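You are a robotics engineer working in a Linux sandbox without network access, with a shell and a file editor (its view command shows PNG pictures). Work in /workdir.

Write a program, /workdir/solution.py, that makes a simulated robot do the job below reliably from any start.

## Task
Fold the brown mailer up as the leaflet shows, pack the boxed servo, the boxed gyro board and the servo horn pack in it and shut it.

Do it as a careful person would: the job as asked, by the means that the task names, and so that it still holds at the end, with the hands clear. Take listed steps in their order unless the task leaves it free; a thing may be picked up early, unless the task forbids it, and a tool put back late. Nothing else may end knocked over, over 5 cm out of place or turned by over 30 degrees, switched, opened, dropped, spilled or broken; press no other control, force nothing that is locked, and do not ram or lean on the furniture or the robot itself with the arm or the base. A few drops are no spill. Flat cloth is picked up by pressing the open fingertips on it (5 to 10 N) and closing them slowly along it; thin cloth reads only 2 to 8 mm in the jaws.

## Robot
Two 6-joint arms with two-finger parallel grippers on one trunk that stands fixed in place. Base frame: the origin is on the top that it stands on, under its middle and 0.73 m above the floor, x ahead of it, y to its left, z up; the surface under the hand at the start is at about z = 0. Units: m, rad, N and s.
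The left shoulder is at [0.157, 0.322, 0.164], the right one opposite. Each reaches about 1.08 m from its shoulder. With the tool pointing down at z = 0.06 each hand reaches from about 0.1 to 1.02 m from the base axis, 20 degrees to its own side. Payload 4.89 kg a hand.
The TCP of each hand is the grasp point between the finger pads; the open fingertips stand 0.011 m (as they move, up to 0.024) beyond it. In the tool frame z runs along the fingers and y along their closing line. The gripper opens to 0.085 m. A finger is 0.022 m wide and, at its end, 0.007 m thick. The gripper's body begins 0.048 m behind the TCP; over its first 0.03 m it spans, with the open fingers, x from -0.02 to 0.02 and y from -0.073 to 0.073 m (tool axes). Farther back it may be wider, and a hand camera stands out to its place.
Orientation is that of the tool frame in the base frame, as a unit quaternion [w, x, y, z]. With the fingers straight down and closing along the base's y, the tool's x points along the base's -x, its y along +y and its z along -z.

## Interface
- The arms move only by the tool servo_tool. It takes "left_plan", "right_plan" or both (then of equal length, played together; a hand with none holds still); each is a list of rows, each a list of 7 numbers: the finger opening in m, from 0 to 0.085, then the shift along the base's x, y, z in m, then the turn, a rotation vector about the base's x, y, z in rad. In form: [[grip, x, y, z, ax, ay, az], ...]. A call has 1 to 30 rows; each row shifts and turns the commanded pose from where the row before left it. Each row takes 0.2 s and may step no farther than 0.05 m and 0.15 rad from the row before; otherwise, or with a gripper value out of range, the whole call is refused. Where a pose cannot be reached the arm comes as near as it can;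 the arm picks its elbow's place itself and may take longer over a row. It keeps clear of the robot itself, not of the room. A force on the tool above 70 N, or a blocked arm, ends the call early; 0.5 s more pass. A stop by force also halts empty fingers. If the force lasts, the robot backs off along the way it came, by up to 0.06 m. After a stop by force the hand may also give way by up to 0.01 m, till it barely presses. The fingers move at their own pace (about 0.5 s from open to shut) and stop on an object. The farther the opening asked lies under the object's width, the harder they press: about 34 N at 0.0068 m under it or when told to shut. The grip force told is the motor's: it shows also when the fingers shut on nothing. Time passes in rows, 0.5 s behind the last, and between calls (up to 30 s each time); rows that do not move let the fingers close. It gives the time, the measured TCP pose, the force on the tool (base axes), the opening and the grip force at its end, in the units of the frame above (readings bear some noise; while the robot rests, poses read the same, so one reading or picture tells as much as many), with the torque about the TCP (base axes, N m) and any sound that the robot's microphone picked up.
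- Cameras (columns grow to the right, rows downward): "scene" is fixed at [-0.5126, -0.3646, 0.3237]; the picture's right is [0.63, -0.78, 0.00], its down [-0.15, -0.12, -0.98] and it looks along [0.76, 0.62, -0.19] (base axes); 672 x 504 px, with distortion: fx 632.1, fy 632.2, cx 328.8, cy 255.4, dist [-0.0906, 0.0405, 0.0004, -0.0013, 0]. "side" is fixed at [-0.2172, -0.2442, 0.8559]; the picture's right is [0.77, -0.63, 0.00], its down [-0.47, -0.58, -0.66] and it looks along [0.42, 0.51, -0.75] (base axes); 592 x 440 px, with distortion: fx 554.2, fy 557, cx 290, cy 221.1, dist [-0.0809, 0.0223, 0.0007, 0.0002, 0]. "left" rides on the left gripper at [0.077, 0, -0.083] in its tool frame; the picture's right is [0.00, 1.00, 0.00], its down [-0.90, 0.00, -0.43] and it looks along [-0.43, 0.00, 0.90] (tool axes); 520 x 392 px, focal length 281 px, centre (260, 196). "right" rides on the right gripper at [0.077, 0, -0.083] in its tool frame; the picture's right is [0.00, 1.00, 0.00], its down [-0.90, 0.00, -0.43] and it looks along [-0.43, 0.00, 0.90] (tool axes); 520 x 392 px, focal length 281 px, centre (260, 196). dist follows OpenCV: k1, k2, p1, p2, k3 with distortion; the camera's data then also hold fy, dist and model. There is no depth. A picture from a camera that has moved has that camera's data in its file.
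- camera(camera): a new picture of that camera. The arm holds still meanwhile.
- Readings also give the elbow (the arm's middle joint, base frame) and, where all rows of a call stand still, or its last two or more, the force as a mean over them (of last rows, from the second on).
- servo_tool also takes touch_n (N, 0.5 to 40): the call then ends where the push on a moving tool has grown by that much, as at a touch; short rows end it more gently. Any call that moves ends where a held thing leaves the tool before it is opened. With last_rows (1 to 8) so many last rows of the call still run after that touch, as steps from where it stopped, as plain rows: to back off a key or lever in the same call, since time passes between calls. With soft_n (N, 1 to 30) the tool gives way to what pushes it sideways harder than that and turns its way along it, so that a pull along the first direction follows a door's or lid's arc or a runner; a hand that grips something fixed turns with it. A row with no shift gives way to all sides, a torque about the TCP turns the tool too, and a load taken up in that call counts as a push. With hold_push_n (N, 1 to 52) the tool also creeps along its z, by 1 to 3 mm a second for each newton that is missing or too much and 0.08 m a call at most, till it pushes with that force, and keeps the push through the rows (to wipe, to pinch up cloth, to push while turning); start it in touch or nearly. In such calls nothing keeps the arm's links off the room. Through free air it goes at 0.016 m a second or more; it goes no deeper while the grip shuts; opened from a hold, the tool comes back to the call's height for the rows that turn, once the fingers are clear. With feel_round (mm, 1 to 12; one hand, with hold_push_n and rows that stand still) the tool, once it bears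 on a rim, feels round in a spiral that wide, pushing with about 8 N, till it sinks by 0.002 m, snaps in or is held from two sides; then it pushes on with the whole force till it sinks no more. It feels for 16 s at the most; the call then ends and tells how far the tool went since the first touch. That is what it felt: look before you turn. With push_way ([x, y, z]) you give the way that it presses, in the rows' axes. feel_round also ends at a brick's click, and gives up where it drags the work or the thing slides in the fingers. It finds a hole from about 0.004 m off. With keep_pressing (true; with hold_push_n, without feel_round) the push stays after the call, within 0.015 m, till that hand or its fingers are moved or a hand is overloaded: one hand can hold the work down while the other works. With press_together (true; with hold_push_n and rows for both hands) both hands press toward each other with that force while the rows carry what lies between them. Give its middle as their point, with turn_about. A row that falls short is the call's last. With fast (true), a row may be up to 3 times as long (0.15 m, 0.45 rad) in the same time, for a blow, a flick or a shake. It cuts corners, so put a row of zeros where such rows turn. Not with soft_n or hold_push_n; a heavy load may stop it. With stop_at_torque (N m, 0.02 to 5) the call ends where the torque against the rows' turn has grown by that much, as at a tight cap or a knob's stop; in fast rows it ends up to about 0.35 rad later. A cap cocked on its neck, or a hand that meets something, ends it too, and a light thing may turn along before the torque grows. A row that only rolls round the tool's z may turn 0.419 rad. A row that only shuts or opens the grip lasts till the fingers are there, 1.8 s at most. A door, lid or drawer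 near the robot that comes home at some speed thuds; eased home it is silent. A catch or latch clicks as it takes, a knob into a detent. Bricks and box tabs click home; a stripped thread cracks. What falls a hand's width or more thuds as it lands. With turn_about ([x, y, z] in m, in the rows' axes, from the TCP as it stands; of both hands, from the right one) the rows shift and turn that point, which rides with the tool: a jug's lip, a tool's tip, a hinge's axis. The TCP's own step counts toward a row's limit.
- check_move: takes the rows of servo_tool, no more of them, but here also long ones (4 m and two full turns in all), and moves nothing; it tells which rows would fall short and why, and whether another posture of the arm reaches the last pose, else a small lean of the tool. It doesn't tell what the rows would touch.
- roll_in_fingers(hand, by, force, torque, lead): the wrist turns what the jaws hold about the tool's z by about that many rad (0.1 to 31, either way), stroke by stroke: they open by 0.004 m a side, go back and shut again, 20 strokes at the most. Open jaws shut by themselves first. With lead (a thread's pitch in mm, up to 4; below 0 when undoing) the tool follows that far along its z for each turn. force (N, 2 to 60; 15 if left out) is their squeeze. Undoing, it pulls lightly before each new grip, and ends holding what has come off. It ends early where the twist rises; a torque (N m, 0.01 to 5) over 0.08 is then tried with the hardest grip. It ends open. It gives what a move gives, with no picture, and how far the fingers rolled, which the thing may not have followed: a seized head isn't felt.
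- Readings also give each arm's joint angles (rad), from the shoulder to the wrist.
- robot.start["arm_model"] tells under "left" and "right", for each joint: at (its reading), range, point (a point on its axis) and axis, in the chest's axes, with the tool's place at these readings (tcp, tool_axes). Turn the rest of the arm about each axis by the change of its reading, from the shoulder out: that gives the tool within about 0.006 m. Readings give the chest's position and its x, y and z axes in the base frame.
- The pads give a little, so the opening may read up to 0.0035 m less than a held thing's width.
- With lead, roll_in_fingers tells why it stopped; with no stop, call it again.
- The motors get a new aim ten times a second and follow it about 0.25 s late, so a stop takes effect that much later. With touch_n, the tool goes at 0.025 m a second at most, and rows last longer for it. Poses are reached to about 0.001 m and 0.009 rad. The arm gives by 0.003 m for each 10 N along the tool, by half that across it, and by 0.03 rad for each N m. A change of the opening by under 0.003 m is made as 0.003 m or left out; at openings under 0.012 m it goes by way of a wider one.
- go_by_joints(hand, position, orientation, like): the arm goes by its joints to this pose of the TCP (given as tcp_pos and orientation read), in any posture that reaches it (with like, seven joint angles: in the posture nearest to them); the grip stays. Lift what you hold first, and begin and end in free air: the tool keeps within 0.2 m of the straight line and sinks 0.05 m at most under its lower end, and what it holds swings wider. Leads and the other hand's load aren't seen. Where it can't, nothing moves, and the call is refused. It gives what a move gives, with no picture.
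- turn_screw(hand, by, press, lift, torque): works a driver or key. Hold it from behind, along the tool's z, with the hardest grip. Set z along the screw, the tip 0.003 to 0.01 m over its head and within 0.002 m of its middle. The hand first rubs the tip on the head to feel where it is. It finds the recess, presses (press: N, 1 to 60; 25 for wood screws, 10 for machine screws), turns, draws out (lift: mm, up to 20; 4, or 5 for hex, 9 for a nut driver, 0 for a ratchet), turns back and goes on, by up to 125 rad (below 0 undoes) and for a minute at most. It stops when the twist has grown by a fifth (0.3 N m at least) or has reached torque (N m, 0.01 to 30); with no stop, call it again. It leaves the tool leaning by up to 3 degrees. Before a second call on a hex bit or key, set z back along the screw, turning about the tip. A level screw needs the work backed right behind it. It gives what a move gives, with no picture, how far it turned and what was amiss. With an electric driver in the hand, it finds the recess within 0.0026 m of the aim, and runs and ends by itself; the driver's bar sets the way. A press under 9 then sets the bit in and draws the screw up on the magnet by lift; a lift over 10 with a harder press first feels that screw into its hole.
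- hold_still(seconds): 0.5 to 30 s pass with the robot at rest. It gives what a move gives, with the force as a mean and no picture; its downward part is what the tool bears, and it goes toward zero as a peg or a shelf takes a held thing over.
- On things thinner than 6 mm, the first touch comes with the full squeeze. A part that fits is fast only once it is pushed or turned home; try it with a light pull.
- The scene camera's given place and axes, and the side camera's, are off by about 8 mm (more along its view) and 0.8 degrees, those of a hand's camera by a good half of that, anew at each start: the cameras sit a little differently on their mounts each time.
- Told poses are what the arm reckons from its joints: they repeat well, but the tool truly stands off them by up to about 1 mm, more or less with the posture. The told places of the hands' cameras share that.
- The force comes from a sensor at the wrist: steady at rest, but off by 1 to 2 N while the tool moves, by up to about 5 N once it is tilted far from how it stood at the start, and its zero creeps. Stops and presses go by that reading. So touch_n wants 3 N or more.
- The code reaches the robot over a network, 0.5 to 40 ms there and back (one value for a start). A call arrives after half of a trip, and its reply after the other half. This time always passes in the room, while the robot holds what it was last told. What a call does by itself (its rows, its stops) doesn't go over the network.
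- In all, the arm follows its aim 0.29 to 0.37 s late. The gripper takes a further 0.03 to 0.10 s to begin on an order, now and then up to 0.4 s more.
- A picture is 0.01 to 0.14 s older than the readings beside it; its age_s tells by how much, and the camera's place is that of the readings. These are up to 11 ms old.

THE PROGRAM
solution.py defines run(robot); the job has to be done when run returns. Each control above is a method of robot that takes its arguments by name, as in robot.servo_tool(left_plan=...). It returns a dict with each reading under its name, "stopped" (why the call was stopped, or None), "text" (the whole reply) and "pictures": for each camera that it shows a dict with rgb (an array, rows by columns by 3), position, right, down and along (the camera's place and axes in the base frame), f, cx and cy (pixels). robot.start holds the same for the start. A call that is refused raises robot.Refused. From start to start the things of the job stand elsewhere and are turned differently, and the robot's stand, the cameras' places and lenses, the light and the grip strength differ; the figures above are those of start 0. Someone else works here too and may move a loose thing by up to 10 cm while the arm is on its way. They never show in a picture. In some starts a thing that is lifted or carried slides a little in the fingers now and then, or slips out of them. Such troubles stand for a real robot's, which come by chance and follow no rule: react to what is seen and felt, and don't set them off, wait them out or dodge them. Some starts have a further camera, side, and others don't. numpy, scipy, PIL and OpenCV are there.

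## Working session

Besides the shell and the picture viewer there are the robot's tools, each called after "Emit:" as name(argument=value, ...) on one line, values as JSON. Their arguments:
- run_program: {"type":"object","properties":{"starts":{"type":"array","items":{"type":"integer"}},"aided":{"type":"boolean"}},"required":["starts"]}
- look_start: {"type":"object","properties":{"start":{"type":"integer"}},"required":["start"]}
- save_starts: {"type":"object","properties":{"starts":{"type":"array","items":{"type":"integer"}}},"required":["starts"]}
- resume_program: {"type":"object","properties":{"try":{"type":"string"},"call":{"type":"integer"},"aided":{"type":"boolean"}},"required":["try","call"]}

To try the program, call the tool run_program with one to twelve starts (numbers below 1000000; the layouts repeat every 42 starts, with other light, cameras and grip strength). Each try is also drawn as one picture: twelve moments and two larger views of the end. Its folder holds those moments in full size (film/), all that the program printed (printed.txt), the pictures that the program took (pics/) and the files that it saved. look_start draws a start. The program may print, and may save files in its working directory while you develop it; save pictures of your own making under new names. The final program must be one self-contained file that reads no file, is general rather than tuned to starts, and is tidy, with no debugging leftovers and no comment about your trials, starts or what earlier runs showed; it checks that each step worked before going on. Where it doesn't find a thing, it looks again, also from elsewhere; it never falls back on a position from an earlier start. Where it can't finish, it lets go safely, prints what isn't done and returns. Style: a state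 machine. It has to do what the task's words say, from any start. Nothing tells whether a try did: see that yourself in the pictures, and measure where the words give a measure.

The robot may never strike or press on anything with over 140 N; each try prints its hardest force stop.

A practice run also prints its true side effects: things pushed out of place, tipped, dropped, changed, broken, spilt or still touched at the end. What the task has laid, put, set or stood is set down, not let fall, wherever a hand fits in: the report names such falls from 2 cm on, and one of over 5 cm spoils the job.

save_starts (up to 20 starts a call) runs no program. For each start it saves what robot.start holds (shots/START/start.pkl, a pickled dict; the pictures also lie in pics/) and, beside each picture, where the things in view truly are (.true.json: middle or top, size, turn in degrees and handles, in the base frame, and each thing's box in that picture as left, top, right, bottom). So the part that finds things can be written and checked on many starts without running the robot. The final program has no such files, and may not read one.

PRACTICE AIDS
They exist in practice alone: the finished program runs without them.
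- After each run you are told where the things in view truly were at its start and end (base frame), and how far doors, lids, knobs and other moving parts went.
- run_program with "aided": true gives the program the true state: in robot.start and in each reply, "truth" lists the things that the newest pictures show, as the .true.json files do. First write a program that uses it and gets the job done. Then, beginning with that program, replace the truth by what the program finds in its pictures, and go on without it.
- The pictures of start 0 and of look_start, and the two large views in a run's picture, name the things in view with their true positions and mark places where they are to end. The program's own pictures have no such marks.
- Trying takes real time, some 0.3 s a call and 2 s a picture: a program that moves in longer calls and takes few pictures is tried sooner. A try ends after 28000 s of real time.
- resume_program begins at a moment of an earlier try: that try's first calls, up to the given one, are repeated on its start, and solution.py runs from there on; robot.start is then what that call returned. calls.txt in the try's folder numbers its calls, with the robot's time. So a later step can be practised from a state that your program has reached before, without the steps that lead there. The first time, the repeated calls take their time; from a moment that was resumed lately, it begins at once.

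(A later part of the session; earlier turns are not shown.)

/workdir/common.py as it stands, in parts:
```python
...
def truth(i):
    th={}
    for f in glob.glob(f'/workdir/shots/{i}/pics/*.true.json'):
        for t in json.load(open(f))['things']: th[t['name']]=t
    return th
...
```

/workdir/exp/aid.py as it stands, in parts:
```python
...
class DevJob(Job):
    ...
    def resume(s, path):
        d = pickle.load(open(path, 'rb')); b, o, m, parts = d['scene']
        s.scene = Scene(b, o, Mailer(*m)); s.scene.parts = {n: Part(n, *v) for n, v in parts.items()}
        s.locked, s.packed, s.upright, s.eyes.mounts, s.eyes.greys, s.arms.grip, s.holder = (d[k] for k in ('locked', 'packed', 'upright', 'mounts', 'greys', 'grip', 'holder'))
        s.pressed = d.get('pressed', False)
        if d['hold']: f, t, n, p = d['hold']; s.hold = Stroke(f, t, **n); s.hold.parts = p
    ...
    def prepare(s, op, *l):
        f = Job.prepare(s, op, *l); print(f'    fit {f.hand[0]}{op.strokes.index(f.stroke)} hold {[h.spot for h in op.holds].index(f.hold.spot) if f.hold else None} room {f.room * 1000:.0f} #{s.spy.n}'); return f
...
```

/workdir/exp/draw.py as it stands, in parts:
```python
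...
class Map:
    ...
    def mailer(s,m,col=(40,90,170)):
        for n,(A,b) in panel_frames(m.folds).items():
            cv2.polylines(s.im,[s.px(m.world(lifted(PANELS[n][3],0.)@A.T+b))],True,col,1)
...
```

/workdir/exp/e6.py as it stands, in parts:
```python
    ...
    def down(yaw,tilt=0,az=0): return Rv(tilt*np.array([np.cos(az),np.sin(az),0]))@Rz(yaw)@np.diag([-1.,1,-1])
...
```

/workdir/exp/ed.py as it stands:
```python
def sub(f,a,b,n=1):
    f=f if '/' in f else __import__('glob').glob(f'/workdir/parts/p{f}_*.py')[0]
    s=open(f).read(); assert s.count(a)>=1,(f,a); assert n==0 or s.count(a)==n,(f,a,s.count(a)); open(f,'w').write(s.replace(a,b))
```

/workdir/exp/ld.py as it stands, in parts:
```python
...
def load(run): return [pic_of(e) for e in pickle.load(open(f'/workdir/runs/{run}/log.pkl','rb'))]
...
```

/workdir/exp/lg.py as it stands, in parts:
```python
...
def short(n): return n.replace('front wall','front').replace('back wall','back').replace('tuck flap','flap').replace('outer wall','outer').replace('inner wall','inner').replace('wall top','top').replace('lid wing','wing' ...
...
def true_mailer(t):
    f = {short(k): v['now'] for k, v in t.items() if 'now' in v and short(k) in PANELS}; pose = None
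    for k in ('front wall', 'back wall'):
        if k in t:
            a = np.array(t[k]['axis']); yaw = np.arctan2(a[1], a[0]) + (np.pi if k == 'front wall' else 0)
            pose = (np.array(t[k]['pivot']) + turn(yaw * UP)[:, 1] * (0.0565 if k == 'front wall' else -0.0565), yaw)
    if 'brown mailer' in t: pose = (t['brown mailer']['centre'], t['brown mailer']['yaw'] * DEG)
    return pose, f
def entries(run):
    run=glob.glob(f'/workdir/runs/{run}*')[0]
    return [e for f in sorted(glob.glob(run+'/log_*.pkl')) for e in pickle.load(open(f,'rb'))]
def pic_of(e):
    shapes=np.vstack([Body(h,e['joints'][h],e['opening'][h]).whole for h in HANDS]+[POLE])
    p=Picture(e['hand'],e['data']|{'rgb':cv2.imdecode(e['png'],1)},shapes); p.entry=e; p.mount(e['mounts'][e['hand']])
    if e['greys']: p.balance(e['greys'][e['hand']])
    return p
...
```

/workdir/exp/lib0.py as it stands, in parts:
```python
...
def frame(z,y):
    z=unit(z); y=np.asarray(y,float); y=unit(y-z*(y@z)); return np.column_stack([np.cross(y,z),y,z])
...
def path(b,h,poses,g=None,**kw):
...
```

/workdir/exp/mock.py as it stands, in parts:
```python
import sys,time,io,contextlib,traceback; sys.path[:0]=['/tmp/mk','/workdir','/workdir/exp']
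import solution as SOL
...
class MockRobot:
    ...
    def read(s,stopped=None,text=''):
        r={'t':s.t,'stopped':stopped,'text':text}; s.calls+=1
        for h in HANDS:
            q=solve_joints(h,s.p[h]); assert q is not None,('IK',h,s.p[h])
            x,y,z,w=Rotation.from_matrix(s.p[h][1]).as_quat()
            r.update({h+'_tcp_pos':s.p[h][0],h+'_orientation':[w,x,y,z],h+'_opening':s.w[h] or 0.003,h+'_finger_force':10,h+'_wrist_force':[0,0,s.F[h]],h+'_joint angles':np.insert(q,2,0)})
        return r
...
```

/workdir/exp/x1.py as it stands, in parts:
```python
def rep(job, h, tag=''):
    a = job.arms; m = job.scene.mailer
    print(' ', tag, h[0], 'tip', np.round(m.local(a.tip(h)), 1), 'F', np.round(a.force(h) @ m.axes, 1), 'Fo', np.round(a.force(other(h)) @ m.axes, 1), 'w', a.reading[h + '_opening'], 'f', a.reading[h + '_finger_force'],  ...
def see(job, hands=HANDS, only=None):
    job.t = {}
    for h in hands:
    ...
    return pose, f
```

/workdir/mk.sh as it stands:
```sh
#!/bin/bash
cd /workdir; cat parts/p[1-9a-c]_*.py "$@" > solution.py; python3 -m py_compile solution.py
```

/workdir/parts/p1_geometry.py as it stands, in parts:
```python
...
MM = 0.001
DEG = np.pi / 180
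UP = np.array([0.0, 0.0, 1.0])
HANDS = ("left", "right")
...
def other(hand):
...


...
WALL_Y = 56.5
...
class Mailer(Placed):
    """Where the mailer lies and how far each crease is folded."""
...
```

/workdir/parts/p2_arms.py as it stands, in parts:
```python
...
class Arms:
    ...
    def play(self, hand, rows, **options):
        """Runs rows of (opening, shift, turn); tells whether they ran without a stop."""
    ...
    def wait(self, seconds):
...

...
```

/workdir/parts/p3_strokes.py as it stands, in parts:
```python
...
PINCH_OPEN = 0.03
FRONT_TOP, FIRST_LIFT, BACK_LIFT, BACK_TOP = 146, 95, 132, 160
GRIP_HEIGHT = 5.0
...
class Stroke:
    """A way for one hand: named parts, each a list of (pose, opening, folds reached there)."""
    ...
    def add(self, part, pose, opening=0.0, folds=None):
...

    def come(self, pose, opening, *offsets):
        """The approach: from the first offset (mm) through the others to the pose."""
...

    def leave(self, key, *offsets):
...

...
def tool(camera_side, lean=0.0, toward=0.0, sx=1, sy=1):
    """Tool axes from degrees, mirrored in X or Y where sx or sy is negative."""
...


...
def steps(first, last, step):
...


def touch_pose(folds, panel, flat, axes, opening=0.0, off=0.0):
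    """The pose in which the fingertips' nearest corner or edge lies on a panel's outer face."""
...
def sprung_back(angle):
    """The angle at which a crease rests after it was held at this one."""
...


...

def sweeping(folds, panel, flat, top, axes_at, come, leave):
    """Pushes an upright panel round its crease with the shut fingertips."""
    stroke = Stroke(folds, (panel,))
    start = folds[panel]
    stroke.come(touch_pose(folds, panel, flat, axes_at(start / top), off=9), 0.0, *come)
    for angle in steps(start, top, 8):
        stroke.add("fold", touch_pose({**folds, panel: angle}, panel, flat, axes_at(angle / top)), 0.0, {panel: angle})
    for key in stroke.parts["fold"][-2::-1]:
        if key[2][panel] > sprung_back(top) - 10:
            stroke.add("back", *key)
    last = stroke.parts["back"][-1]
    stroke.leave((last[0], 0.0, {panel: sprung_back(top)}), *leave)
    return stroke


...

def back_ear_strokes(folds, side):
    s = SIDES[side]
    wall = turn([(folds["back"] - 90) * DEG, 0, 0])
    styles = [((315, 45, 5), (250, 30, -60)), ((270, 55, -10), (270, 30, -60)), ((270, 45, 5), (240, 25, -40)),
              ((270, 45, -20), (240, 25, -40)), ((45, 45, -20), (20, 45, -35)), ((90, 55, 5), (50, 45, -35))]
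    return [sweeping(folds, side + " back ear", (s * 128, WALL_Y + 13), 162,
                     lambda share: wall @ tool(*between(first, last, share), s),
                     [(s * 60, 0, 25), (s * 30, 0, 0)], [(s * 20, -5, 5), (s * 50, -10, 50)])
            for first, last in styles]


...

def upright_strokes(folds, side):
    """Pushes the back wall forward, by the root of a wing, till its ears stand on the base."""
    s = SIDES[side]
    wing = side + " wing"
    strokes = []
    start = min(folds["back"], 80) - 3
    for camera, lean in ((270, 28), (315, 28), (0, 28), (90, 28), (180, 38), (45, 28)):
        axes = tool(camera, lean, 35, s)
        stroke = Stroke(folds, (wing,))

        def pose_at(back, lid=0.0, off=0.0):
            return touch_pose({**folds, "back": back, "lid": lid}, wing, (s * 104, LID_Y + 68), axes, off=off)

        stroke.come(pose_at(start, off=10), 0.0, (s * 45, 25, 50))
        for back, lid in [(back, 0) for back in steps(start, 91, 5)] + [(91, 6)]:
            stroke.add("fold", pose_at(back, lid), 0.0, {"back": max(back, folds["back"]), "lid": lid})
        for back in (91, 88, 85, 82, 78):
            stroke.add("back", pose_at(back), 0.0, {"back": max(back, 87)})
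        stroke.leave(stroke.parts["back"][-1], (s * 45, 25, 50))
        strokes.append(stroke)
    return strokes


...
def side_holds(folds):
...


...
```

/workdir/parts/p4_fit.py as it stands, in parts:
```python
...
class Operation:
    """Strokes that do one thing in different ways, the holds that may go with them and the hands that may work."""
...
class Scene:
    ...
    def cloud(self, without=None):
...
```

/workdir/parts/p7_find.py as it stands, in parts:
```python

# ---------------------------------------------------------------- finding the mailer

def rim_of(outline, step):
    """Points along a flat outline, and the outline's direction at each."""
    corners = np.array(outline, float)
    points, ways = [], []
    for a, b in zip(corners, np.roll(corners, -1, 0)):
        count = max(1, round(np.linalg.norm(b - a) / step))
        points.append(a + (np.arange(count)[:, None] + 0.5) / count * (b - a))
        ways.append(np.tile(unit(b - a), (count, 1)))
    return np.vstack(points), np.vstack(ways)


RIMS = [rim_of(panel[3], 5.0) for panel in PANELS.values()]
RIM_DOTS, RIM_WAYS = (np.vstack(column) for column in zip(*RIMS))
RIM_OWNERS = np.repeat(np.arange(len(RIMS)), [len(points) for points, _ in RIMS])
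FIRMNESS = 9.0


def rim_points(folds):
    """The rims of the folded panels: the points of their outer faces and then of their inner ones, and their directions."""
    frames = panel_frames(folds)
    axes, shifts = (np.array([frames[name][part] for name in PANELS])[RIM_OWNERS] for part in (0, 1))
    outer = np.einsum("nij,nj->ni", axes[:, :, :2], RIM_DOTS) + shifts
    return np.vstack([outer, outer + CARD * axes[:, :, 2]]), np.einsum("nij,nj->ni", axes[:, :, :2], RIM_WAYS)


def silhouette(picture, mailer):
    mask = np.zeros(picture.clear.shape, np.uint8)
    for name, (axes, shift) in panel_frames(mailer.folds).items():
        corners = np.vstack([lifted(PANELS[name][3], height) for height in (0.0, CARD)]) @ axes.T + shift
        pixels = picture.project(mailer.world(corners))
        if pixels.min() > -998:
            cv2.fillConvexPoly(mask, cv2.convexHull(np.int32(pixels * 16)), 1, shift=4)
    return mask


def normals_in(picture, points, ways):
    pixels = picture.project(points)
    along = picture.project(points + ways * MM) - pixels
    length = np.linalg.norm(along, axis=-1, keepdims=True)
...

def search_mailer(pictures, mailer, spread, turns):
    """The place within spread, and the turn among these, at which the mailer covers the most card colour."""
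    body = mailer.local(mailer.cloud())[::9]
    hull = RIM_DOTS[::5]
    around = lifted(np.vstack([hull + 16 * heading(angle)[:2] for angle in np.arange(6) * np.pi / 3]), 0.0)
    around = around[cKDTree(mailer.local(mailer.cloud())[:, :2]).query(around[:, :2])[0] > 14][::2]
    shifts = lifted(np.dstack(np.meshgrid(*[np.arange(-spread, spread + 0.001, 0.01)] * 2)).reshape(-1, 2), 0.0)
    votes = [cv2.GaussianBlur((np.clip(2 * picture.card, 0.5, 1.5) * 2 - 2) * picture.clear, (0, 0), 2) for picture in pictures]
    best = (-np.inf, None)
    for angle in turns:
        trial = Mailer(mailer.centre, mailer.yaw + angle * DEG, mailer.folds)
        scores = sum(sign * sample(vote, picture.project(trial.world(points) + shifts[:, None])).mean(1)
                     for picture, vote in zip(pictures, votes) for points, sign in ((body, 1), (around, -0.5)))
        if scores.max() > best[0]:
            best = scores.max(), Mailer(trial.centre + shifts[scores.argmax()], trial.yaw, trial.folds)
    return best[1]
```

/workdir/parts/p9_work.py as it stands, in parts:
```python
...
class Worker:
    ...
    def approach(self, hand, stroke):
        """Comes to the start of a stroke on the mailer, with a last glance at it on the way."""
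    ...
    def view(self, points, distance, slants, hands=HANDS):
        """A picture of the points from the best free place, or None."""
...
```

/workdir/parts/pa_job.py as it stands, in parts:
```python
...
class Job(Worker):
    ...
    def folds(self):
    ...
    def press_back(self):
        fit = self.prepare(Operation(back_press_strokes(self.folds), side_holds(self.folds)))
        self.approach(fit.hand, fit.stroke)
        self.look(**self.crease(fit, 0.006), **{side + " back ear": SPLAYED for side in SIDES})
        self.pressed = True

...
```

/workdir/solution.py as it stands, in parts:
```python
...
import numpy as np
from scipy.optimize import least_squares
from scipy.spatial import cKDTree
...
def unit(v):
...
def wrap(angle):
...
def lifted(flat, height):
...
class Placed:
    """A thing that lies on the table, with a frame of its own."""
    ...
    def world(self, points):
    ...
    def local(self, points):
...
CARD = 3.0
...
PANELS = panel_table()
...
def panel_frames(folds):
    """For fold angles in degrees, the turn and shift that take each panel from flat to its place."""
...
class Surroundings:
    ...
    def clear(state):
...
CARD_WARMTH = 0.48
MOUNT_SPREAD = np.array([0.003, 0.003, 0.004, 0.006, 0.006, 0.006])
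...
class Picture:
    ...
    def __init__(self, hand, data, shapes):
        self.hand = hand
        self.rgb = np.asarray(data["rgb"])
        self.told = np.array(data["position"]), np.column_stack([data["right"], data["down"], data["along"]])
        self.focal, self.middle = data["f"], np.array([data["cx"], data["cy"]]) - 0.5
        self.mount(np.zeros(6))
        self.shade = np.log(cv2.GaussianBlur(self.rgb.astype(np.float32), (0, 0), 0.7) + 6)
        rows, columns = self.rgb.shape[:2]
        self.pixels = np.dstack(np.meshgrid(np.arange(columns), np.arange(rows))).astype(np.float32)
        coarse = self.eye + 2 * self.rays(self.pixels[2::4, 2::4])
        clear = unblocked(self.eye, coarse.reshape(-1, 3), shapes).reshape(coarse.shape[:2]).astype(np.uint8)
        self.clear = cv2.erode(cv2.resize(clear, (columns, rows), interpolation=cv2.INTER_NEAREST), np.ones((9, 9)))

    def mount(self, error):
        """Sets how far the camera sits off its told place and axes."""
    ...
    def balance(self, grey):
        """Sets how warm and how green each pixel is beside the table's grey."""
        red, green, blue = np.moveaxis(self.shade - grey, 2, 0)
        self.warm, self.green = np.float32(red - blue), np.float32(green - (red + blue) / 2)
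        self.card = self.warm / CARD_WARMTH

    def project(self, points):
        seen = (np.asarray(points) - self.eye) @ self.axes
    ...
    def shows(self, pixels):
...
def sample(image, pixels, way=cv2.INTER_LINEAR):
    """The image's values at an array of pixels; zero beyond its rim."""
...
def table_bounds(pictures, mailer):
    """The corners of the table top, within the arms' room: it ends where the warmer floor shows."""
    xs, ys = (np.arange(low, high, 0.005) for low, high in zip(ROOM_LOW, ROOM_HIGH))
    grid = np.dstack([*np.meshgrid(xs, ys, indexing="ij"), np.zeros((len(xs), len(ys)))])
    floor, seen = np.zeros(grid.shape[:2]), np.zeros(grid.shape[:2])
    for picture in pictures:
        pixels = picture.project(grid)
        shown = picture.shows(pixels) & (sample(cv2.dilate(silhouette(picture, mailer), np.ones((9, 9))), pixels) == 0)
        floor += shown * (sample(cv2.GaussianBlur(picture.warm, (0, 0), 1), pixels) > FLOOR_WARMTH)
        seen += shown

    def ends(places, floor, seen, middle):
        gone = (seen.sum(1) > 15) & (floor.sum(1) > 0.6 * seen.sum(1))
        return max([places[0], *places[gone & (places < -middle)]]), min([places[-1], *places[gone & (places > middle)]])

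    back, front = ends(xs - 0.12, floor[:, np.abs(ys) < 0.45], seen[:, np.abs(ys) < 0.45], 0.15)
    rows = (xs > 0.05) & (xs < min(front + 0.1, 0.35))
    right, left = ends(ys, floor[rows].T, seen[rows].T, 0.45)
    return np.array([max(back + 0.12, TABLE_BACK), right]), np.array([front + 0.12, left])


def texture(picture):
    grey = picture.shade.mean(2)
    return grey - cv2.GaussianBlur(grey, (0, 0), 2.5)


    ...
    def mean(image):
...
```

```bash
cd /workdir && python3 - <<'E'
import sys; sys.path.insert(0,'/workdir/exp')
from ed import sub
s=open('parts/p3_strokes.py').read()
a=s.index('def sweeping('); b=s.index('def upright_strokes(')
new='''def sweeping(folds, panel, flat, top, axes_at, come, leave, sink=0.0):
    """Pushes an upright panel round its crease with the shut fingertips, and then some mm straight down."""
    stroke = Stroke(folds, (panel,))
    start, rest = folds[panel], sprung_back(top + sink)
    stroke.come(touch_pose(folds, panel, flat, axes_at(start / top), off=9), 0.0, *come)
    for angle in steps(start, top, 8):
        pose = touch_pose({**folds, panel: angle}, panel, flat, axes_at(angle / top))
        stroke.add("fold", pose, 0.0, {panel: angle})
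    if sink:
        stroke.add("fold", (pose[0] - sink * MM * UP, pose[1]), 0.0, {panel: top + 0.7 * sink})
    for key in stroke.parts["fold"][-2::-1]:
        if key[2][panel] > rest - 10:
            stroke.add("back", *key)
    last = stroke.parts["back"][-1]
    stroke.leave((last[0], 0.0, {panel: rest}), *leave)
    return stroke


def back_press_strokes(folds, sink):
    """Folds the raised back wall far forward, close to its crease, so that the lid's own crease takes no load."""
    start = folds["back"]

    def axes_at(angle, camera, last, toward):
        lean = np.interp(angle, [start, 125], [115 - start + 12 * (camera != 90), last])
        return tool(camera, lean, toward)

    return [sweeping(folds, "back", (0, WALL_Y + 50), BACK_TOP, lambda share: axes_at(share * BACK_TOP, *style),
                     [(0, 50, 45)], [(0, 15, 5), (0, 55, 45)], sink)
            for style in ((90, 20, 90), (90, 0, 90), (0, 20, 90), (180, 20, 90), (0, 0, 90), (180, 0, 90))]


'''
c=s.index('def back_ear_strokes(')
open('parts/p3_strokes.py','w').write(s[:a]+new+s[c:])
sub('3','146, 95, 132, 160','146, 95, 132, 140')
sub('a','back_press_strokes(self.folds)','back_press_strokes(self.folds, 14)')
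E
cat > exp/x2.py <<'E'
def look2(job):
    job.view(job.scene.mailer.cloud()[::8], 0.42, [(35, job.scene.mailer.yaw / DEG + b) for b in (225, 270, 315)]); pose, f = see(job, [h for h in HANDS if h != job.holder])
    job.scene.mailer = Mailer(*pose, job.folds | {k: v for k, v in f.items()})
def run(robot):
    job = DevJob(robot); job.resume('/workdir/runs/053_start23/state_0140.pkl'); a = job.arms
    for sink in (13, 16, 19):
        print('SINK', sink, time.strftime('%H:%M:%S'))
        ops = Operation(back_press_strokes(job.folds, sink), side_holds(job.folds))
        fit = job.prepare(ops); h, st = fit.hand, fit.stroke
        job.approach(h, st); job.play(h, st.parts['fold'][:-1], 0.006); rep(job, h, '140'); see(job, (other(h),))
        job.play(h, st.parts['fold'][-1:], 0.004); rep(job, h, 'top'); see(job, (other(h),))
        a.wait(6); rep(job, h, 'held'); job.play(h, st.parts['back']); job.leave(h, st); look2(job)
E
./mk.sh exp/aid.py exp/x1.py exp/x2.py
```

```text
(no output)
```

Emit:
resume_program(try="053_start23", call=140, aided=true)

```text
start 23: the program ran to its end; ended at 589 s after 45 calls; force stops 0; side effects: pk mailer left side is still touched; pk mailer left roll is still touched; picture: runs/056_start23/film.png
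truly, at the start (base frame, m): brown mailer middle [0.271, -0.088, 0.002], turned 123.0 degrees; boxed servo middle [0.241, -0.355, 0.01], turned -131.0 degrees; brown mailer inside top [0.267, -0.09, 0.003], turned 123.0 degrees; boxed gyro board middle [0.056, 0.094, 0.009], turned 40.0 degrees; servo horn pack middle [0.261, 0.208, 0.009], turned -30.0 degrees; brown mailer front wall middle [0.344, -0.04, 0.002], turned to 0.0 degrees (shut 90.0, open 0.0); brown mailer left front ear middle [0.406, -0.137, 0.002], turned to -0.0 degrees (shut 90.0, open 0.0); brown mailer right front ear middle [0.28, 0.055, 0.002], turned to -0.0 degrees (shut 90.0, open 0.0); brown mailer left inner wall middle [0.377, -0.251, 0.002], turned to 0.0 degrees (shut 90.0, open 0.0); brown mailer left wall top middle [0.358, -0.222, 0.002], turned to 0.0 degrees (shut 90.0, open 0.0)
truly, at the end (base frame, m): brown mailer middle [0.283, 0.004, 0.002], turned -167.0 degrees; boxed servo middle [0.4, -0.44, 0.01], turned -131.0 degrees; brown mailer inside top [0.283, 0.0, 0.003], turned -167.0 degrees; boxed gyro board middle [0.32, 0.558, 0.009], turned 85.0 degrees; servo horn pack middle [0.261, 0.208, 0.009], turned -30.0 degrees; brown mailer left wall top middle [0.438, 0.041, 0.001], turned to 1.2 degrees (shut 90.0, open 0.0); brown mailer left outer wall middle [0.404, 0.033, 0.001], turned to -0.2 degrees (shut 90.0, open 0.0); brown mailer left inner wall middle [0.471, 0.049, 0.002], turned to -0.0 degrees (shut 90.0, open 0.0); brown mailer left front ear middle [0.38, 0.092, 0.031], turned to -8.0 degrees (shut 90.0, open 0.0); brown mailer left back ear middle [0.408, -0.032, 0.032], turned to -17.3 degrees (shut 90.0, open 0.0); brown mailer left lid wing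 middle [0.398, -0.026, 0.12], turned to 0.0 degrees (shut 90.0, open 0.0); brown mailer front wall middle [0.269, 0.062, 0.033], turned to 83.4 degrees (shut 90.0, open 0.0); brown mailer back wall middle [0.296, -0.051, 0.033], turned to 89.8 degrees (shut 90.0, open 0.0); brown mailer lid middle [0.295, -0.05, 0.12], turned to 1.1 degrees (shut 90.0, open 0.0); brown mailer tuck flap middle [0.295, -0.049, 0.202], turned to 1.2 degrees (shut 90.0, open 0.0); brown mailer right front ear middle [0.156, 0.039, 0.031], turned to -8.0 degrees (shut 90.0, open 0.0)
truly, parts that move: brown mailer front wall turns from 90 (shut) to 0 (open) degrees: 0 at the start, 0 to 84.1 on the way, 83.4 at the end; brown mailer left front ear turns from 90 (shut) to 0 (open) degrees: -0 at the start, -8.1 to -0 on the way, -8 at the end; brown mailer right front ear turns from 90 (shut) to 0 (open) degrees: -0 at the start, -8.1 to -0 on the way, -8 at the end; brown mailer left inner wall turns from 90 (shut) to 0 (open) degrees: 0 at the start, 0 to 0 on the way, -0 at the end; brown mailer left wall top turns from 90 (shut) to 0 (open) degrees: 0 at the start, 0 to 1.4 on the way, 1.2 at the end; brown mailer left outer wall turns from 90 (shut) to 0 (open) degrees: -0.2 at the start, -0.2 to -0.1 on the way, -0.2 at the end; brown mailer left back ear turns from 90 (shut) to 0 (open) degrees: 0 at the start, -38.9 to 0 on the way, -17.3 at the end; brown mailer left lid wing turns from 90 (shut) to 0 (open) degrees: 0 at the start, 0 to 0 on the way, 0 at the end
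SINK 13 16:11:43
    fit r0 hold 2 room 14 #0
    glance (0.282,0.003,193.0) err -4.9,1.7,0.5  
    CHEAT
  140 r tip [-0.8 30.3 32.8] F [2.2 4.8 4. ] Fo [ 2.8 -0.9 33.2] w 0.0 f 33.3 
   SEE (0.282,0.004,193.0) back=137 front=84 LBE=-2 LFE=-8 RBE=-2
  top r tip [-2.1 29.9 26.3] F [ 1.9  3.6 20. ] Fo [ 2.8 -0.7 33.3] w 0.0 f 33.7 
   SEE (0.282,0.004,193.0) back=143 front=84 LBE=-11 LFE=-8 RBE=-11
  held r tip [-2.  29.4 23. ] F [-0.9  1.9 11.2] Fo [ 2.9 -0.8 33.6] w 0.0 f 33.2 
   SEE (0.282,0.004,193.0) back=86 front=84 LBE=-9 LFE=-8 RFE=-8
SINK 16 16:12:50
    fit r0 hold 2 room 14 #15
  140 r tip [-0.1 29.7 31.4] F [1.2 3.  1.5] Fo [ 2.6 -0.7 33.4] w 0.0 f 33.1 
   SEE (0.282,0.004,193.0) back=138 front=84 LBE=-9 LFE=-8 RBE=-9
  top r tip [-1.6 28.8 23.7] F [ 2.6  3.2 19.8] Fo [ 2.6 -0.7 33.4] w 0.0 f 32.8 
   SEE (0.282,0.004,193.0) back=145 front=84 LBE=-18 LFE=-8 RBE=-18
  held r tip [-2.  28.9 20.8] F [ 0.5  1.6 13. ] Fo [ 2.6 -0.6 33.3] w 0.0 f 32.6 
   SEE (0.282,0.004,193.0) back=88 front=84 LBE=-13 LFE=-8 RFE=-8
SINK 19 16:13:49
    fit r0 hold 2 room 14 #30
    glance (0.282,0.004,193.0) err -0.5,2.3,0.3  
  140 r tip [-0.3 30.  32.4] F [0.9 2.  1. ] Fo [ 2.3 -0.3 33.3] w 0.0 f 32.7 
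   SEE (0.282,0.004,193.0) back=137 front=84 LBE=-13 LFE=-8 RBE=-13
  top r tip [-1.9 28.5 22.1] F [ 2.8  2.6 23.9] Fo [ 2.4 -0.3 33. ] w 0.0 f 32.9 
   SEE (0.282,0.004,193.0) back=147 front=84 LBE=-21 LFE=-8 RBE=-21
  held r tip [-2.2 28.4 18.8] F [ 0.3  0.9 14.4] Fo [ 2.4 -0.7 33. ] w 0.0 f 33.0 
   SEE (0.283,0.004,193.0) back=90 front=83 LBE=-17 LFE=-8 RFE=-8
```

```bash
cat /tmp/mock_all.txt | tail -n +24; cd /workdir; cat /tmp/mock_30.txt | tail -22 | head -12;  cat exp/pl.py
```

```text
35 cpu 214 sim 1000 calls 346 pics 44 push 3 park 2 carry 6 | The mailer is packed and shut. {}
36 cpu 176 sim 995 calls 358 pics 47 push 9 park 3 carry 5 | The mailer is packed and shut. {'there is no free way for the left hand': 1}
37 cpu 57 sim 891 calls 321 pics 42 push 2 park 3 carry 5 | The mailer is packed and shut. {}
38 cpu 53 sim 955 calls 335 pics 44 push 3 park 1 carry 7 | The mailer is packed and shut. {}
39 cpu 104 sim 851 calls 308 pics 42 push 3 park 2 carry 5 | The mailer is packed and shut. {}
40 cpu 98 sim 894 calls 316 pics 40 push 3 park 3 carry 4 | The mailer is packed and shut. {}
41 cpu 125 sim 697 calls 252 pics 31 push 3 park 2 carry 6 | solution.Trouble: there is no free way for the right hand {'there is no free way for the right hand': 1}
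fold_ear right back
  [r3 1 (0.24,0.20,315)]
fold_ear right front
  [r0 1 (0.24,0.20,315)]
fold_ear left back
  parked board (0.52,-0.60,103) 1s
  carried (0.40,-0.04,315) 23s
  [r0 8 (0.40,-0.04,315)]
  there is no free way for the right hand
fold_ear left back
  [r0 8 (0.40,-0.04,315)]
  there is no free way for the right hand
import sys,time; sys.path[:0]=['/workdir','/workdir/exp']
from draw import *
def scene_of(i):
    t=truth(i); A='mailer leaflet' in t and t['mailer leaflet']['centre'][0]>0.2
    obst=FAR_AWAY
    if A:
        L=leaflet_cloud(t['mailer leaflet']['centre'],t['mailer leaflet']['yaw']); obst=obstacle_cloud(np.repeat(L[L[:,2]>0.03]+[0,0,0.01],8,0))
    b=(np.array([-0.05,-0.85]),np.array([0.66,0.55])) if A else (np.array([-0.05,-0.9]),np.array([0.40,0.45]))
    S=Scene(b,obst,Mailer(t['brown mailer']['centre'],t['brown mailer']['yaw']*DEG))
    for n in PARTS:
        S.parts[n]=Part(n,t[n]['centre'],t[n]['yaw']*DEG) if n in t else Part(n,(0.15,-0.15),0.5)
    return S
def ps(m): return f'({m.centre[0]:.2f},{m.centre[1]:.2f},{m.yaw/DEG%360:.0f})'
def one(i):
    S=scene_of(i); f=S.mailer.folds; op=Operation(front_strokes(f),base_holds(f)); t=time.time(); M=Map(230,str(i)); M.dots(S.obstacles[:-1]); M.mailer(S.mailer); M.rect(S.low,S.high)
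    for p in S.parts.values(): M.part(p)
    out=f'{i} {ps(S.mailer)} '
    if S.fit(S.mailer,op): return out+'fits',M
    st=next(S.stations([op],S.mailer,5),None); out+=f'-> {st and ps(st)} {time.time()-t:.0f}s '; t=time.time()
    if st:
        plan=S.plan_pushes(st,op); out+=f'{time.time()-t:.0f}s '
        for fit,pl in plan or []:
            out+=fit.hand[0]+ps(pl[-1]); M.dots(pl[0].world([k[0][0]/MM for k in fit.stroke.parts['push']]),(0,0,255))
        if plan: M.mailer(pl[-1],(200,0,0))
    return out,M
if __name__=='__main__':
    from multiprocessing import Pool
    maps=[]
    for o,M in Pool(2).imap(one,[int(a) for a in sys.argv[1:]] or range(42)): print(o,flush=True); maps.append(M)
    save(maps,4,'plans')
```

```bash
cd /workdir && python3 - <<'E'
import sys; sys.path[:0]=['/workdir','/workdir/exp']
from lg import *
E=entries('053_start6')
e=[e for e in E if e['n']>=470][0]
for k,v in e['truth'].items(): print(k,{a:b for a,b in v.items() if a not in('name',)})
print(Counter((e['tag'],e['hand']) for e in E))
E
python3 exp/lg.py 053_start6 480 620 pics all
```

```text
brown mailer {'centre': [0.36, -0.16, 0.002], 'size': [0.186, 0.113, 0.003], 'yaw': -75.0, 'tilt': 0, 'foot_top_z': [0.0, 0.003]}
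boxed servo {'centre': [0.519, 0.439, 0.01], 'size': [0.058, 0.042, 0.02], 'yaw': -116.0, 'tilt': 0, 'foot_top_z': [0.0, 0.02]}
inside {'top': [0.363, -0.159, 0.003], 'size': [0.142, 0.086], 'yaw': -75.0}
boxed gyro board {'centre': [0.359, -0.637, 0.009], 'size': [0.054, 0.038, 0.017], 'yaw': 128.0, 'tilt': 0, 'foot_top_z': [0.0, 0.017]}
servo horn pack {'centre': [0.16, -0.677, 0.009], 'size': [0.05, 0.036, 0.017], 'yaw': -79.0, 'tilt': 0, 'foot_top_z': [0.0, 0.017]}
right front ear {'centre': [0.352, -0.255, 0.032], 'handles': [[0.371, -0.251, 0.028]], 'moves': 'turns', 'axis': [0.0, 0.0, 1.0], 'pivot': [0.328, -0.261, 0.034], 'now': 89.5, 'shut_open': [90.0, 0.0]}
front wall {'centre': [0.305, -0.174, 0.033], 'moves': 'turns', 'axis': [-0.25, 0.97, 0.0], 'pivot': [0.305, -0.174, 0.002], 'now': 90.1, 'shut_open': [90.0, 0.0]}
right wall top {'centre': [0.382, -0.248, 0.065], 'moves': 'turns', 'axis': [-0.97, -0.25, 0.0], 'pivot': [0.383, -0.251, 0.065], 'now': 85.5, 'shut_open': [90.0, 0.0]}
right inner wall {'centre': [0.381, -0.244, 0.034], 'handles': [[0.381, -0.243, 0.011]], 'moves': 'turns', 'axis': [-0.97, -0.25, 0.0], 'pivot': [0.381, -0.244, 0.065], 'now': 93.8, 'shut_open': [90.0, 0.0]}
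right outer wall {'centre': [0.383, -0.251, 0.033], 'moves': 'turns', 'axis': [-0.97, -0.25, 0.0], 'pivot': [0.383, -0.251, 0.002], 'now': 89.6, 'shut_open': [90.0, 0.0]}
right back ear {'centre': [0.413, -0.239, 0.032], 'handles': [[0.394, -0.245, 0.028]], 'moves': 'turns', 'axis': [-0.01, 0.0, -1.0], 'pivot': [0.437, -0.233, 0.034], 'now': 89.5, 'shut_open': [90.0, 0.0]}
back wall {'centre': [0.415, -0.146, 0.033], 'moves': 'turns', 'axis': [0.25, -0.97, 0.0], 'pivot': [0.414, -0.146, 0.002], 'now': 89.4, 'shut_open': [90.0, 0.0]}
right lid wing {'centre': [0.442, -0.248, 0.12], 'handles': [[0.447, -0.27, 0.131]], 'moves': 'turns', 'axis': [0.0, 0.0, -1.0], 'pivot': [0.436, -0.225, 0.118], 'now': 0.0, 'shut_open': [90.0, 0.0]}
lid {'centre': [0.415, -0.146, 0.12], 'moves': 'turns', 'axis': [0.25, -0.97, 0.0], 'pivot': [0.415, -0.146, 0.065], 'now': 0.4, 'shut_open': [90.0, 0.0]}
left front ear {'centre': [0.307, -0.081, 0.032], 'handles': [[0.325, -0.076, 0.028]], 'moves': 'turns', 'axis': [0.0, 0.0, -1.0], 'pivot': [0.282, -0.087, 0.034], 'now': 89.5, 'shut_open': [90.0, 0.0]}
left inner wall {'centre': [0.338, -0.077, 0.033], 'handles': [[0.338, -0.077, 0.01]], 'moves': 'turns', 'axis': [0.97, 0.25, 0.0], 'pivot': [0.338, -0.076, 0.064], 'now': 87.7, 'shut_open': [90.0, 0.0]}
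Counter({('glance', 'left'): 26, ('look', 'right'): 20, ('glance', 'right'): 18, ('extra', 'left'): 15, ('extra', 'right'): 15, ('look', 'left'): 10, ('survey', 'right'): 6, ('survey', 'left'): 6, ('park', 'right'): 2, ('', 'right'): 2, ('park', 'left'): 1, ('', 'left'): 1})
```

View /workdir/v/tmp.jpg

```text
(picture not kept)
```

```bash
cd /workdir && cp parts/p7_find.py /tmp/p7_old.py && python3 - <<'E'
s=open('parts/p7_find.py').read()
a=s.index('def search_mailer(')
new='''

# ---------------------------------------------------------------- finding the mailer

def rim_of(outline, step):
    """Points along a flat outline, and the outline's direction at each."""
    corners = np.array(outline, float)
    points, ways = [], []
    for a, b in zip(corners, np.roll(corners, -1, 0)):
        count = max(1, round(np.linalg.norm(b - a) / step))
        points.append(a + (np.arange(count)[:, None] + 0.5) / count * (b - a))
        ways.append(np.tile(unit(b - a), (count, 1)))
    return np.vstack(points), np.vstack(ways)


def crease_numbers():
    """For each rim point, the number of the panel on whose crease it lies; 0 on a cut edge."""
    numbers = np.zeros(len(RIM_DOTS), int)
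    for number, (name, (parent, crease, way, outline)) in list(enumerate(PANELS.items()))[1:]:
        across = np.array([way[1], way[0]])
        ends = [np.dot(corner, across) for corner in outline if np.dot(np.subtract(corner, crease), way) == 0]
        numbers[np.isin(RIM_OWNERS, [number, NAMES.index(parent)]) & (np.abs((RIM_DOTS - crease) @ way) < 0.1)
                & (RIM_DOTS @ across > min(ends)) & (RIM_DOTS @ across < max(ends))] = number
    return numbers


def panel_map():
    """Which panel lies at each square millimetre of the flat blank."""
    chart = np.full((2 * MAP_MIDDLE, 2 * MAP_MIDDLE), 255, np.uint8)
    for number, panel in enumerate(PANELS.values()):
        cv2.fillPoly(chart, [np.int32(np.round(panel[3])) + MAP_MIDDLE], number)
    return chart


def lineage(name):
    return [name] + lineage(PANELS[name][0]) if name else []


NAMES = list(PANELS)
MAP_MIDDLE = 300
RIMS = [rim_of(panel[3], 5.0) for panel in PANELS.values()]
RIM_DOTS, RIM_WAYS = (np.vstack(column) for column in zip(*RIMS))
RIM_OWNERS = np.repeat(np.arange(len(RIMS)), [len(points) for points, _ in RIMS])
RIM_CREASES = crease_numbers()
PANEL_MAP = panel_map()
CARRIED_BY = np.array([[name in lineage(panel) for name in NAMES] for panel in NAMES])
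CREASE_DOTS = lifted([panel[1] for panel in PANELS.values()], CARD / 2)
CREASE_AXES = lifted([(way[1], -way[0]) for _, _, way, _ in PANELS.values()], 0.0)
Edges = namedtuple("Edges", "numbers depths pixels normals")


class Model:
    """The mailer's panels and their rims, in the base frame."""

    def __init__(self, mailer):
        self.mailer = mailer
        axes, shifts = zip(*panel_frames(mailer.folds).values())
        self.axes, self.origins = mailer.axes @ np.array(axes), mailer.world(shifts)
        self.ways = np.einsum("nij,nj->ni", self.axes[RIM_OWNERS, :, :2], RIM_WAYS)

    def place(self, panels, flat_points):
        return self.origins[panels] + np.einsum("...ij,...j->...i", self.axes[panels], flat_points) * MM

    def rim(self, depths, numbers=slice(None)):
        """Rim points at some depth (mm) from the outer face."""
        return self.place(RIM_OWNERS[numbers], lifted(RIM_DOTS[numbers], depths))

    def slopes(self, points, numbers):
        """How rim points move with the mailer's x, y and yaw, and with each fold by the degree."""
        panels = np.arange(len(NAMES))
        hinges = np.einsum("nij,nj->ni", self.axes, CREASE_AXES) * DEG
        folding = np.cross(hinges, points[:, None] - self.place(panels, CREASE_DOTS)) * CARRIED_BY[RIM_OWNERS[numbers], :, None]
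        sliding = np.broadcast_to(np.eye(3)[:2], (len(points), 2, 3))
        return np.concatenate([sliding, np.cross(UP, points - self.mailer.centre)[:, None], folding], axis=1)

    def exposed(self, eye, points):
        """Which points no panel hides from the eye."""
        near = (points - self.origins[:, None]) @ self.axes / MM
        rays = (eye - points) / np.linalg.norm(eye - points, axis=1, keepdims=True) @ self.axes
        way = (CARD / 2 - near[..., 2]) / np.where(np.abs(rays[..., 2]) < 1e-6, 1e-6, rays[..., 2])
        cells = np.clip(np.round(near[..., :2] + way[..., None] * rays[..., :2]) + MAP_MIDDLE, 0, 2 * MAP_MIDDLE - 1).astype(int)
        return ~np.any((way > 3) & (PANEL_MAP[cells[..., 1], cells[..., 0]] == np.arange(len(NAMES))[:, None]), axis=0)

    def silhouette(self, picture):
        mask = np.zeros(picture.clear.shape, np.uint8)
        for number, panel in enumerate(PANELS.values()):
            pixels = picture.project(self.place(number, np.vstack([lifted(panel[3], depth) for depth in (0.0, CARD)])))
            if pixels.min() > -998:
                cv2.fillConvexPoly(mask, cv2.convexHull(np.int32(pixels * 16)), 1, shift=4)
        return mask

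    def edges(self, picture):
        """The rim points that a picture shows against the background, and those that it shows against card."""
        outer, middle, inner = (picture.project(self.rim(depth)) for depth in (0.0, CARD / 2, CARD))
        along = picture.project(self.rim(CARD / 2) + self.ways * MM) - middle
        length = np.linalg.norm(along, axis=1)
        normals = along[:, ::-1] * [1, -1] / np.maximum(length, 1e-6)[:, None]
        usable = (length > 0.4 * np.median(length)) & picture.shows(middle + 6 * normals) & picture.shows(middle - 6 * normals)
        covered, found = self.silhouette(picture), []
        for outward in (normals, -normals):
            deep = ((inner - outer) * outward).sum(1) > 0
            pixels = np.where(deep[:, None], inner, outer)
            probes = pixels[:, None] + outward[:, None] * np.array([2, 4, 7])[:, None]
            free = usable & np.all(sample(covered, probes, cv2.INTER_NEAREST) == 0, axis=1)
            found.append((np.flatnonzero(free), CARD * deep[free], pixels[free], outward[free]))
        outline = Edges(*(np.concatenate(column) for column in zip(*found)))
        bent = np.abs([self.mailer.folds[name] for name in NAMES])[RIM_CREASES] > 25
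        usable &= ((RIM_CREASES == 0) | (bent & (RIM_CREASES == RIM_OWNERS))) & self.exposed(picture.eye, self.rim(CARD / 2))
        usable[outline.numbers] = False
        return outline, Edges(np.flatnonzero(usable), np.full(usable.sum(), CARD / 2), middle[usable], normals[usable])


def profiles(image, edges, reach):
    """The image across each edge in steps of half a pixel, evened out along the edge."""
    across = edges.pixels[:, None] + edges.normals[:, None] * np.arange(-reach, reach + 0.1, 0.5)[:, None]
    along = edges.normals[:, None, ::-1] * [1, -1]
    return sum(sample(image, across + way * along) for way in (-1.5, 0, 1.5)) / 3


def outline_strength(picture, edges, reach):
    """How clearly the card's colour ends at each step across the edges; about 1 at a clear one."""
    card = profiles(picture.card, edges, reach + 2)
    return (card[:, :-8] + card[:, 2:-6] - card[:, 6:-2] - card[:, 8:]) / 1.2 * (card[:, :-8] > 0.4)


def inner_strength(picture, edges, reach):
    """How clearly a step in the shade or a dark line runs at each step across the edges; about 1 at a clear one."""
    grey = profiles(picture.grey, edges, reach + 2.5)
    step, line = grey[:, 2:-8] - grey[:, 8:-2], np.maximum(grey[:, :-10] + grey[:, 10:] - 2 * grey[:, 5:-5], 0)
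    return np.hypot(step, 0.7 * line) / 0.2


def match(strength, edges, reach):
    """The edges that were found within reach, at the pixels where they are."""
    offsets = np.arange(-reach - 1, reach + 1.1, 0.5)
    best = (strength * (1 - 0.3 * (offsets / reach) ** 2))[:, 2:-2].argmax(1) + 2
    window = best[:, None] + np.arange(-2, 3)
    near = np.take_along_axis(strength, window, 1)
    weights = np.maximum(near - 0.5 * near[:, 2:3], 1e-5)
    shifts = (weights * offsets[window]).sum(1) / weights.sum(1)
    found = edges._replace(pixels=edges.pixels + edges.normals * shifts[:, None])
    return Edges(*(column[near[:, 2] > 0.45] for column in found))


# How to find each kind of edge, and how much one point of it counts.
EDGE_KINDS = ((outline_strength, 0.08), (inner_strength, 0.02))
PLACE_SPREAD = (0.01, 0.01, 0.06)
Finding = namedtuple("Finding", "mailer agreement count mounts")


class Mounts:
    """What is known of how the hands' cameras sit: their errors, and how sure these are."""

    def __init__(self, errors=None, sureness=None):
        self.errors = np.zeros(12) if errors is None else errors
        self.sureness = np.diag(np.tile(MOUNT_SPREAD, 2) ** -2.0) if sureness is None else sureness

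    def fix(self, pictures):
        for picture in pictures:
            picture.mount(self.errors.reshape(2, 6)[HANDS.index(picture.hand)])


def edge_misses(picture, model, edges):
    """By how many pixels the model misses found edges, and how that changes with the model and the cameras' errors."""
    points = model.rim(edges.depths, edges.numbers)
    seen, pixels = (points - picture.eye) @ picture.axes, picture.project(points)
    pull = np.column_stack([edges.normals, -(edges.normals * seen[:, :2]).sum(1) / seen[:, 2]]) * picture.focal / seen[:, 2:]
    cameras = np.zeros((len(points), 2, 6))
    cameras[:, HANDS.index(picture.hand)] = np.hstack([-pull, np.cross(pull, seen)])
    slopes = np.einsum("npi,ni->np", model.slopes(points, edges.numbers), pull @ picture.axes.T)
    return ((pixels - edges.pixels) * edges.normals).sum(1), np.hstack([slopes, cameras.reshape(-1, 12)])


def fit_mailer(pictures, mailer, mounts, spreads, reaches=(9, 4, 2.5)):
    """Moves the mailer, its folds (each within its spread in degrees) and the cameras onto the edges in the pictures."""
    own = 3 + len(NAMES)
    firmness = block_diag(np.diag(np.array([*PLACE_SPREAD, *(spreads.get(name, 0.3) for name in NAMES)]) ** -2.0), mounts.sureness)
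    start = np.array([*mailer.centre[:2], mailer.yaw, *(mailer.folds[name] for name in NAMES), *mounts.errors])

    def model_at(values):
        Mounts(values[own:]).fix(pictures)
        return Model(Mailer(values[:2], values[2], dict(zip(NAMES, values[3:own]))))

    values, model = start, model_at(start)
    for reach in reaches:
        sought, matches = 0, []
        for picture in pictures:
            for kind, edges in enumerate(model.edges(picture)[:1 + (reach < 5)]):
                sought += len(edges.numbers) * (kind == 0)
                if len(edges.numbers):
                    matches.append((picture, kind, match(EDGE_KINDS[kind][0](picture, edges, reach + 1), edges, reach)))
        for _ in range(3):
            sureness, pull, agreeing = firmness.copy(), firmness @ (start - values), 0
            for picture, kind, edges in matches:
                misses, slopes = edge_misses(picture, model, edges)
                weighted = slopes.T * EDGE_KINDS[kind][1] / (1 + (misses / (0.3 * reach)) ** 2)
                sureness += weighted @ slopes
                pull -= weighted @ misses
                agreeing += (np.abs(misses) < 1.5).sum() * (kind == 0)
            values = values + np.linalg.solve(sureness, pull)
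            model = model_at(values)
    learned = Mounts(values[own:], np.linalg.inv(np.linalg.inv(sureness)[own:, own:]))
    return Finding(model.mailer, agreeing / max(60, sought), sought, learned)


def support(pictures, mailer):
    """How well a shape of the mailer explains the card's colour and the edges in the pictures, in rim points."""
    model, total = Model(mailer), 0.0
    for picture in pictures:
        area = (np.linalg.norm(picture.eye - mailer.centre) / picture.focal / MM) ** 2
        total += area * cv2.mean(picture.votes * model.silhouette(picture))[0] * picture.votes.size / 150
        for (strength, _), edges in zip(EDGE_KINDS, model.edges(picture)):
            if len(edges.numbers):
                total += (np.clip(strength(picture, edges, 1).max(1), 0, 1) - 0.55).sum()
    return total


'''
open('parts/p7_find.py','w').write(new+s[a:].replace('''    votes = [cv2.GaussianBlur((np.clip(2 * picture.card, 0.5, 1.5) * 2 - 2) * picture.clear, (0, 0), 2) for picture in pictures]
''','''    votes = [cv2.GaussianBlur(picture.votes, (0, 0), 2) for picture in pictures]
'''))
import sys; sys.path.insert(0,'/workdir/exp')
from ed import sub
sub('1','from scipy.optimize','from scipy.linalg import block_diag\nfrom scipy.optimize')
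sub('5','''        self.card = self.warm / CARD_WARMTH
''','''        self.card = self.warm / CARD_WARMTH
        self.votes = np.clip(4 * self.card - 2, -1, 1) * self.clear
''')
sub('5','''        rows, columns = self.rgb.shape[:2]
''','''        self.grey = self.shade.mean(2)
        rows, columns = self.rgb.shape[:2]
''')
sub('6','''    grey = picture.shade.mean(2)
    return grey - cv2.GaussianBlur(grey, (0, 0), 2.5)''','''    return picture.grey - cv2.GaussianBlur(picture.grey, (0, 0), 2.5)''')
sub('6','cv2.dilate(silhouette(picture, mailer),','cv2.dilate(Model(mailer).silhouette(picture),')
E
./mk.sh
cat > exp/ds.py <<'E'
"""Groups of logged pictures with the truth."""
import sys; sys.path[:0]=['/workdir','/workdir/exp']
from lg import *
def true_pose(t,f):
    pose,_=true_mailer(t)
    if pose is None: return None
    pts=[(np.zeros(3),t['brown mailer']['centre'])] if 'brown mailer' in t else []
    fr=panel_frames(f)
    for k,v in t.items():
        n=short(k)
        if n in ('front','back','left outer','right outer'): pts.append((np.array([*PANELS[n][1],0]),v['pivot']))
        elif n in ('left top','right top','left inner','right inner','lid','flap') and all(abs(f.get(a,0))<1 for a in lineage(n)): pts.append((np.array([*PANELS[n][1],0]),v['pivot']))
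    def res(x): P=Placed(x[:2],x[2]); return np.concatenate([(P.world(a)-b)[:2]/0.0003 for a,b in pts]+[[wrap(x[2]-pose[1])/(0.3*DEG)]])
    x=least_squares(res,[*pose[0][:2],pose[1]],x_scale=0.01).x
    return x[:2],x[2]
def groups(run):
    G=[]; f={}
    for e in entries(run):
        if G and (e['tag']=='extra' or (e['tag'] in('survey','look','calib') and G[-1]['tag']==e['tag'] and G[-1]['state']==e['state'] and e['n']-G[-1]['E'][-1]['n']<5)): G[-1]['E'].append(e)
        else: G.append(dict(tag=e['tag'],state=e['state'],E=[e],n=e['n']))
    greys=[e['greys'] for g in G for e in g['E'] if e['greys']][0]
    for g in G:
        t={}
        for e in g['E']: t.update(e['truth']); e['greys']=e['greys'] or greys; e['mounts']={h:np.zeros(6) for h in HANDS}
        seen=true_mailer(t)[1]; f=f|seen; p=true_pose(t,f); g['true']=p and Mailer(*p,f); g['seen']=seen; g['things']=t
    for k in range(len(G)-2,-1,-1):   # folds unseen in a look: take them from the next glance
        g=G[k]
        if g['true'] and g['tag']=='look' and G[k+1]['tag']=='glance':
            g['true'].folds.update({n:v for n,v in G[k+1]['seen'].items() if n not in g['seen']})
    return [g for g in G if g['true']]
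def pics(g):
    if 'P' not in g: g['P']=[pic_of(e) for e in g['E']]
    return g['P']
def err(m,t): d=t.local(m.centre); return np.array([d[0],d[1],wrap(m.yaw-t.yaw)/DEG])
def draw(p,m,scale=2):
    im=cv2.resize(p.rgb,None,fx=scale,fy=scale,interpolation=cv2.INTER_CUBIC)
    for e,c in zip(Model(m).edges(p),((0,255,0),(255,0,255))):
        for x in e.pixels: cv2.circle(im,tuple(np.int32(((x+0.5)*scale-0.5)*16)),14,c,-1,cv2.LINE_AA,4)
    return im
RUNS=['053_start0','053_start6','053_start23','047_start0','047_start23']
E
cat > exp/c3.py <<'E'
from ds import *
import solution as SOL
for run in RUNS[:3]:
    G=groups(run); M=Mounts(); t=time.time(); print(run,len(G))
    SOL.PLACE_SPREAD=(0.0004,0.0004,0.002)
    for rep in range(2):
        if rep: M=Mounts(M.errors)
        for g in G:
            if g['tag'] in('look','glance','survey'): F=fit_mailer(pics(g),g['true'],M,{n:(0.7 if n in g['seen'] else 4) for n in NAMES}); M=F.mounts; g['F']=F
        print(' mounts',np.round(M.errors*1000,1),round(time.time()-t))
    pickle.dump(M.errors,open(f'/tmp/mounts_{run}.pkl','wb'))
    print(' agreement',' '.join(f"{g['F'].agreement:.2f}" for g in G if 'F' in g))
E
cd exp && OMP_NUM_THREADS=1 python3 c3.py
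```

```text
053_start0 82
 mounts [ 0.  -0.1 -1.5 -3.7  8.9 -0.  -2.4 -1.4 -1.  -0.5 -2.1 -6.1] 22
 mounts [-0.2 -0.2 -1.6 -4.   9.3 -0.1 -2.5 -1.5 -1.  -0.7 -2.  -6.3] 28
 agreement 0.96 0.81 0.96 0.46 0.98 0.47 0.97 0.68 0.98 0.91 0.97 0.77 0.94 0.84 0.40 0.90 0.87 0.80 0.55 0.96 0.91 0.69 0.96 0.89 0.98 0.78 0.98 0.93 0.71 0.56 0.89 0.84 0.92 0.82 0.99 0.77 0.95 0.89 0.96 0.13 0.80 0.71 0.58 0.38 0.87 1.00 0.97 0.25 0.78 0.40 0.89 0.60 0.96 0.97 0.97 0.95 0.95 0.97 0.97 0.96 0.93 0.99 0.96 1.00 0.92 0.98 0.99 0.98 0.94 0.99 0.95 0.87 0.95 0.99
053_start6 81
 mounts [ 2.   1.8 -3.9 -5.   2.  -3.4 -2.1 -6.7  5.8  5.8 -7.   4.4] 18
 mounts [ 2.   1.7 -4.  -5.2  2.  -3.5 -2.  -6.8  5.9  5.7 -7.2  4.7] 23
 agreement 0.97 0.87 0.92 0.64 0.91 0.62 0.91 0.88 0.93 0.64 0.85 0.86 0.90 0.34 0.93 0.51 0.91 0.47 0.89 0.46 0.85 0.67 0.41 0.84 0.92 0.83 0.75 0.80 0.98 0.91 0.92 0.89 0.99 0.90 0.55 0.95 0.87 0.94 0.37 0.99 0.94 0.93 0.81 0.93 0.96 0.03 0.97 0.94 0.90 0.87 0.93 0.95 0.96 0.32 0.66 0.28 0.87 0.62 0.65 0.98 0.98 0.96 0.99 0.89 0.99 0.97 0.95 0.92 0.92 0.95 0.91 0.98 0.81 0.98 0.99
053_start23 52
 mounts [ 3.5  2.4  4.6  4.1  1.3  1.7 -3.   2.4 -0.7 -4.8 -2.8  4.9] 12
 mounts [ 3.6  2.5  4.9  4.6  1.1  1.7 -3.1  2.4 -0.7 -4.9 -2.7  5.1] 15
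 agreement 0.97 0.89 0.96 0.96 0.96 0.95 1.00 0.92 0.80 0.80 0.97 0.85 0.89 0.87 0.87 0.86 0.77 0.91 0.88 0.92 0.50 0.76 0.67 0.80 0.84 0.79 0.30 0.75 0.10 0.78 0.63 0.63 0.34 0.99 0.98 0.97 0.92 0.93 0.36 0.94 0.48 0.68 0.32 0.84 0.98
```

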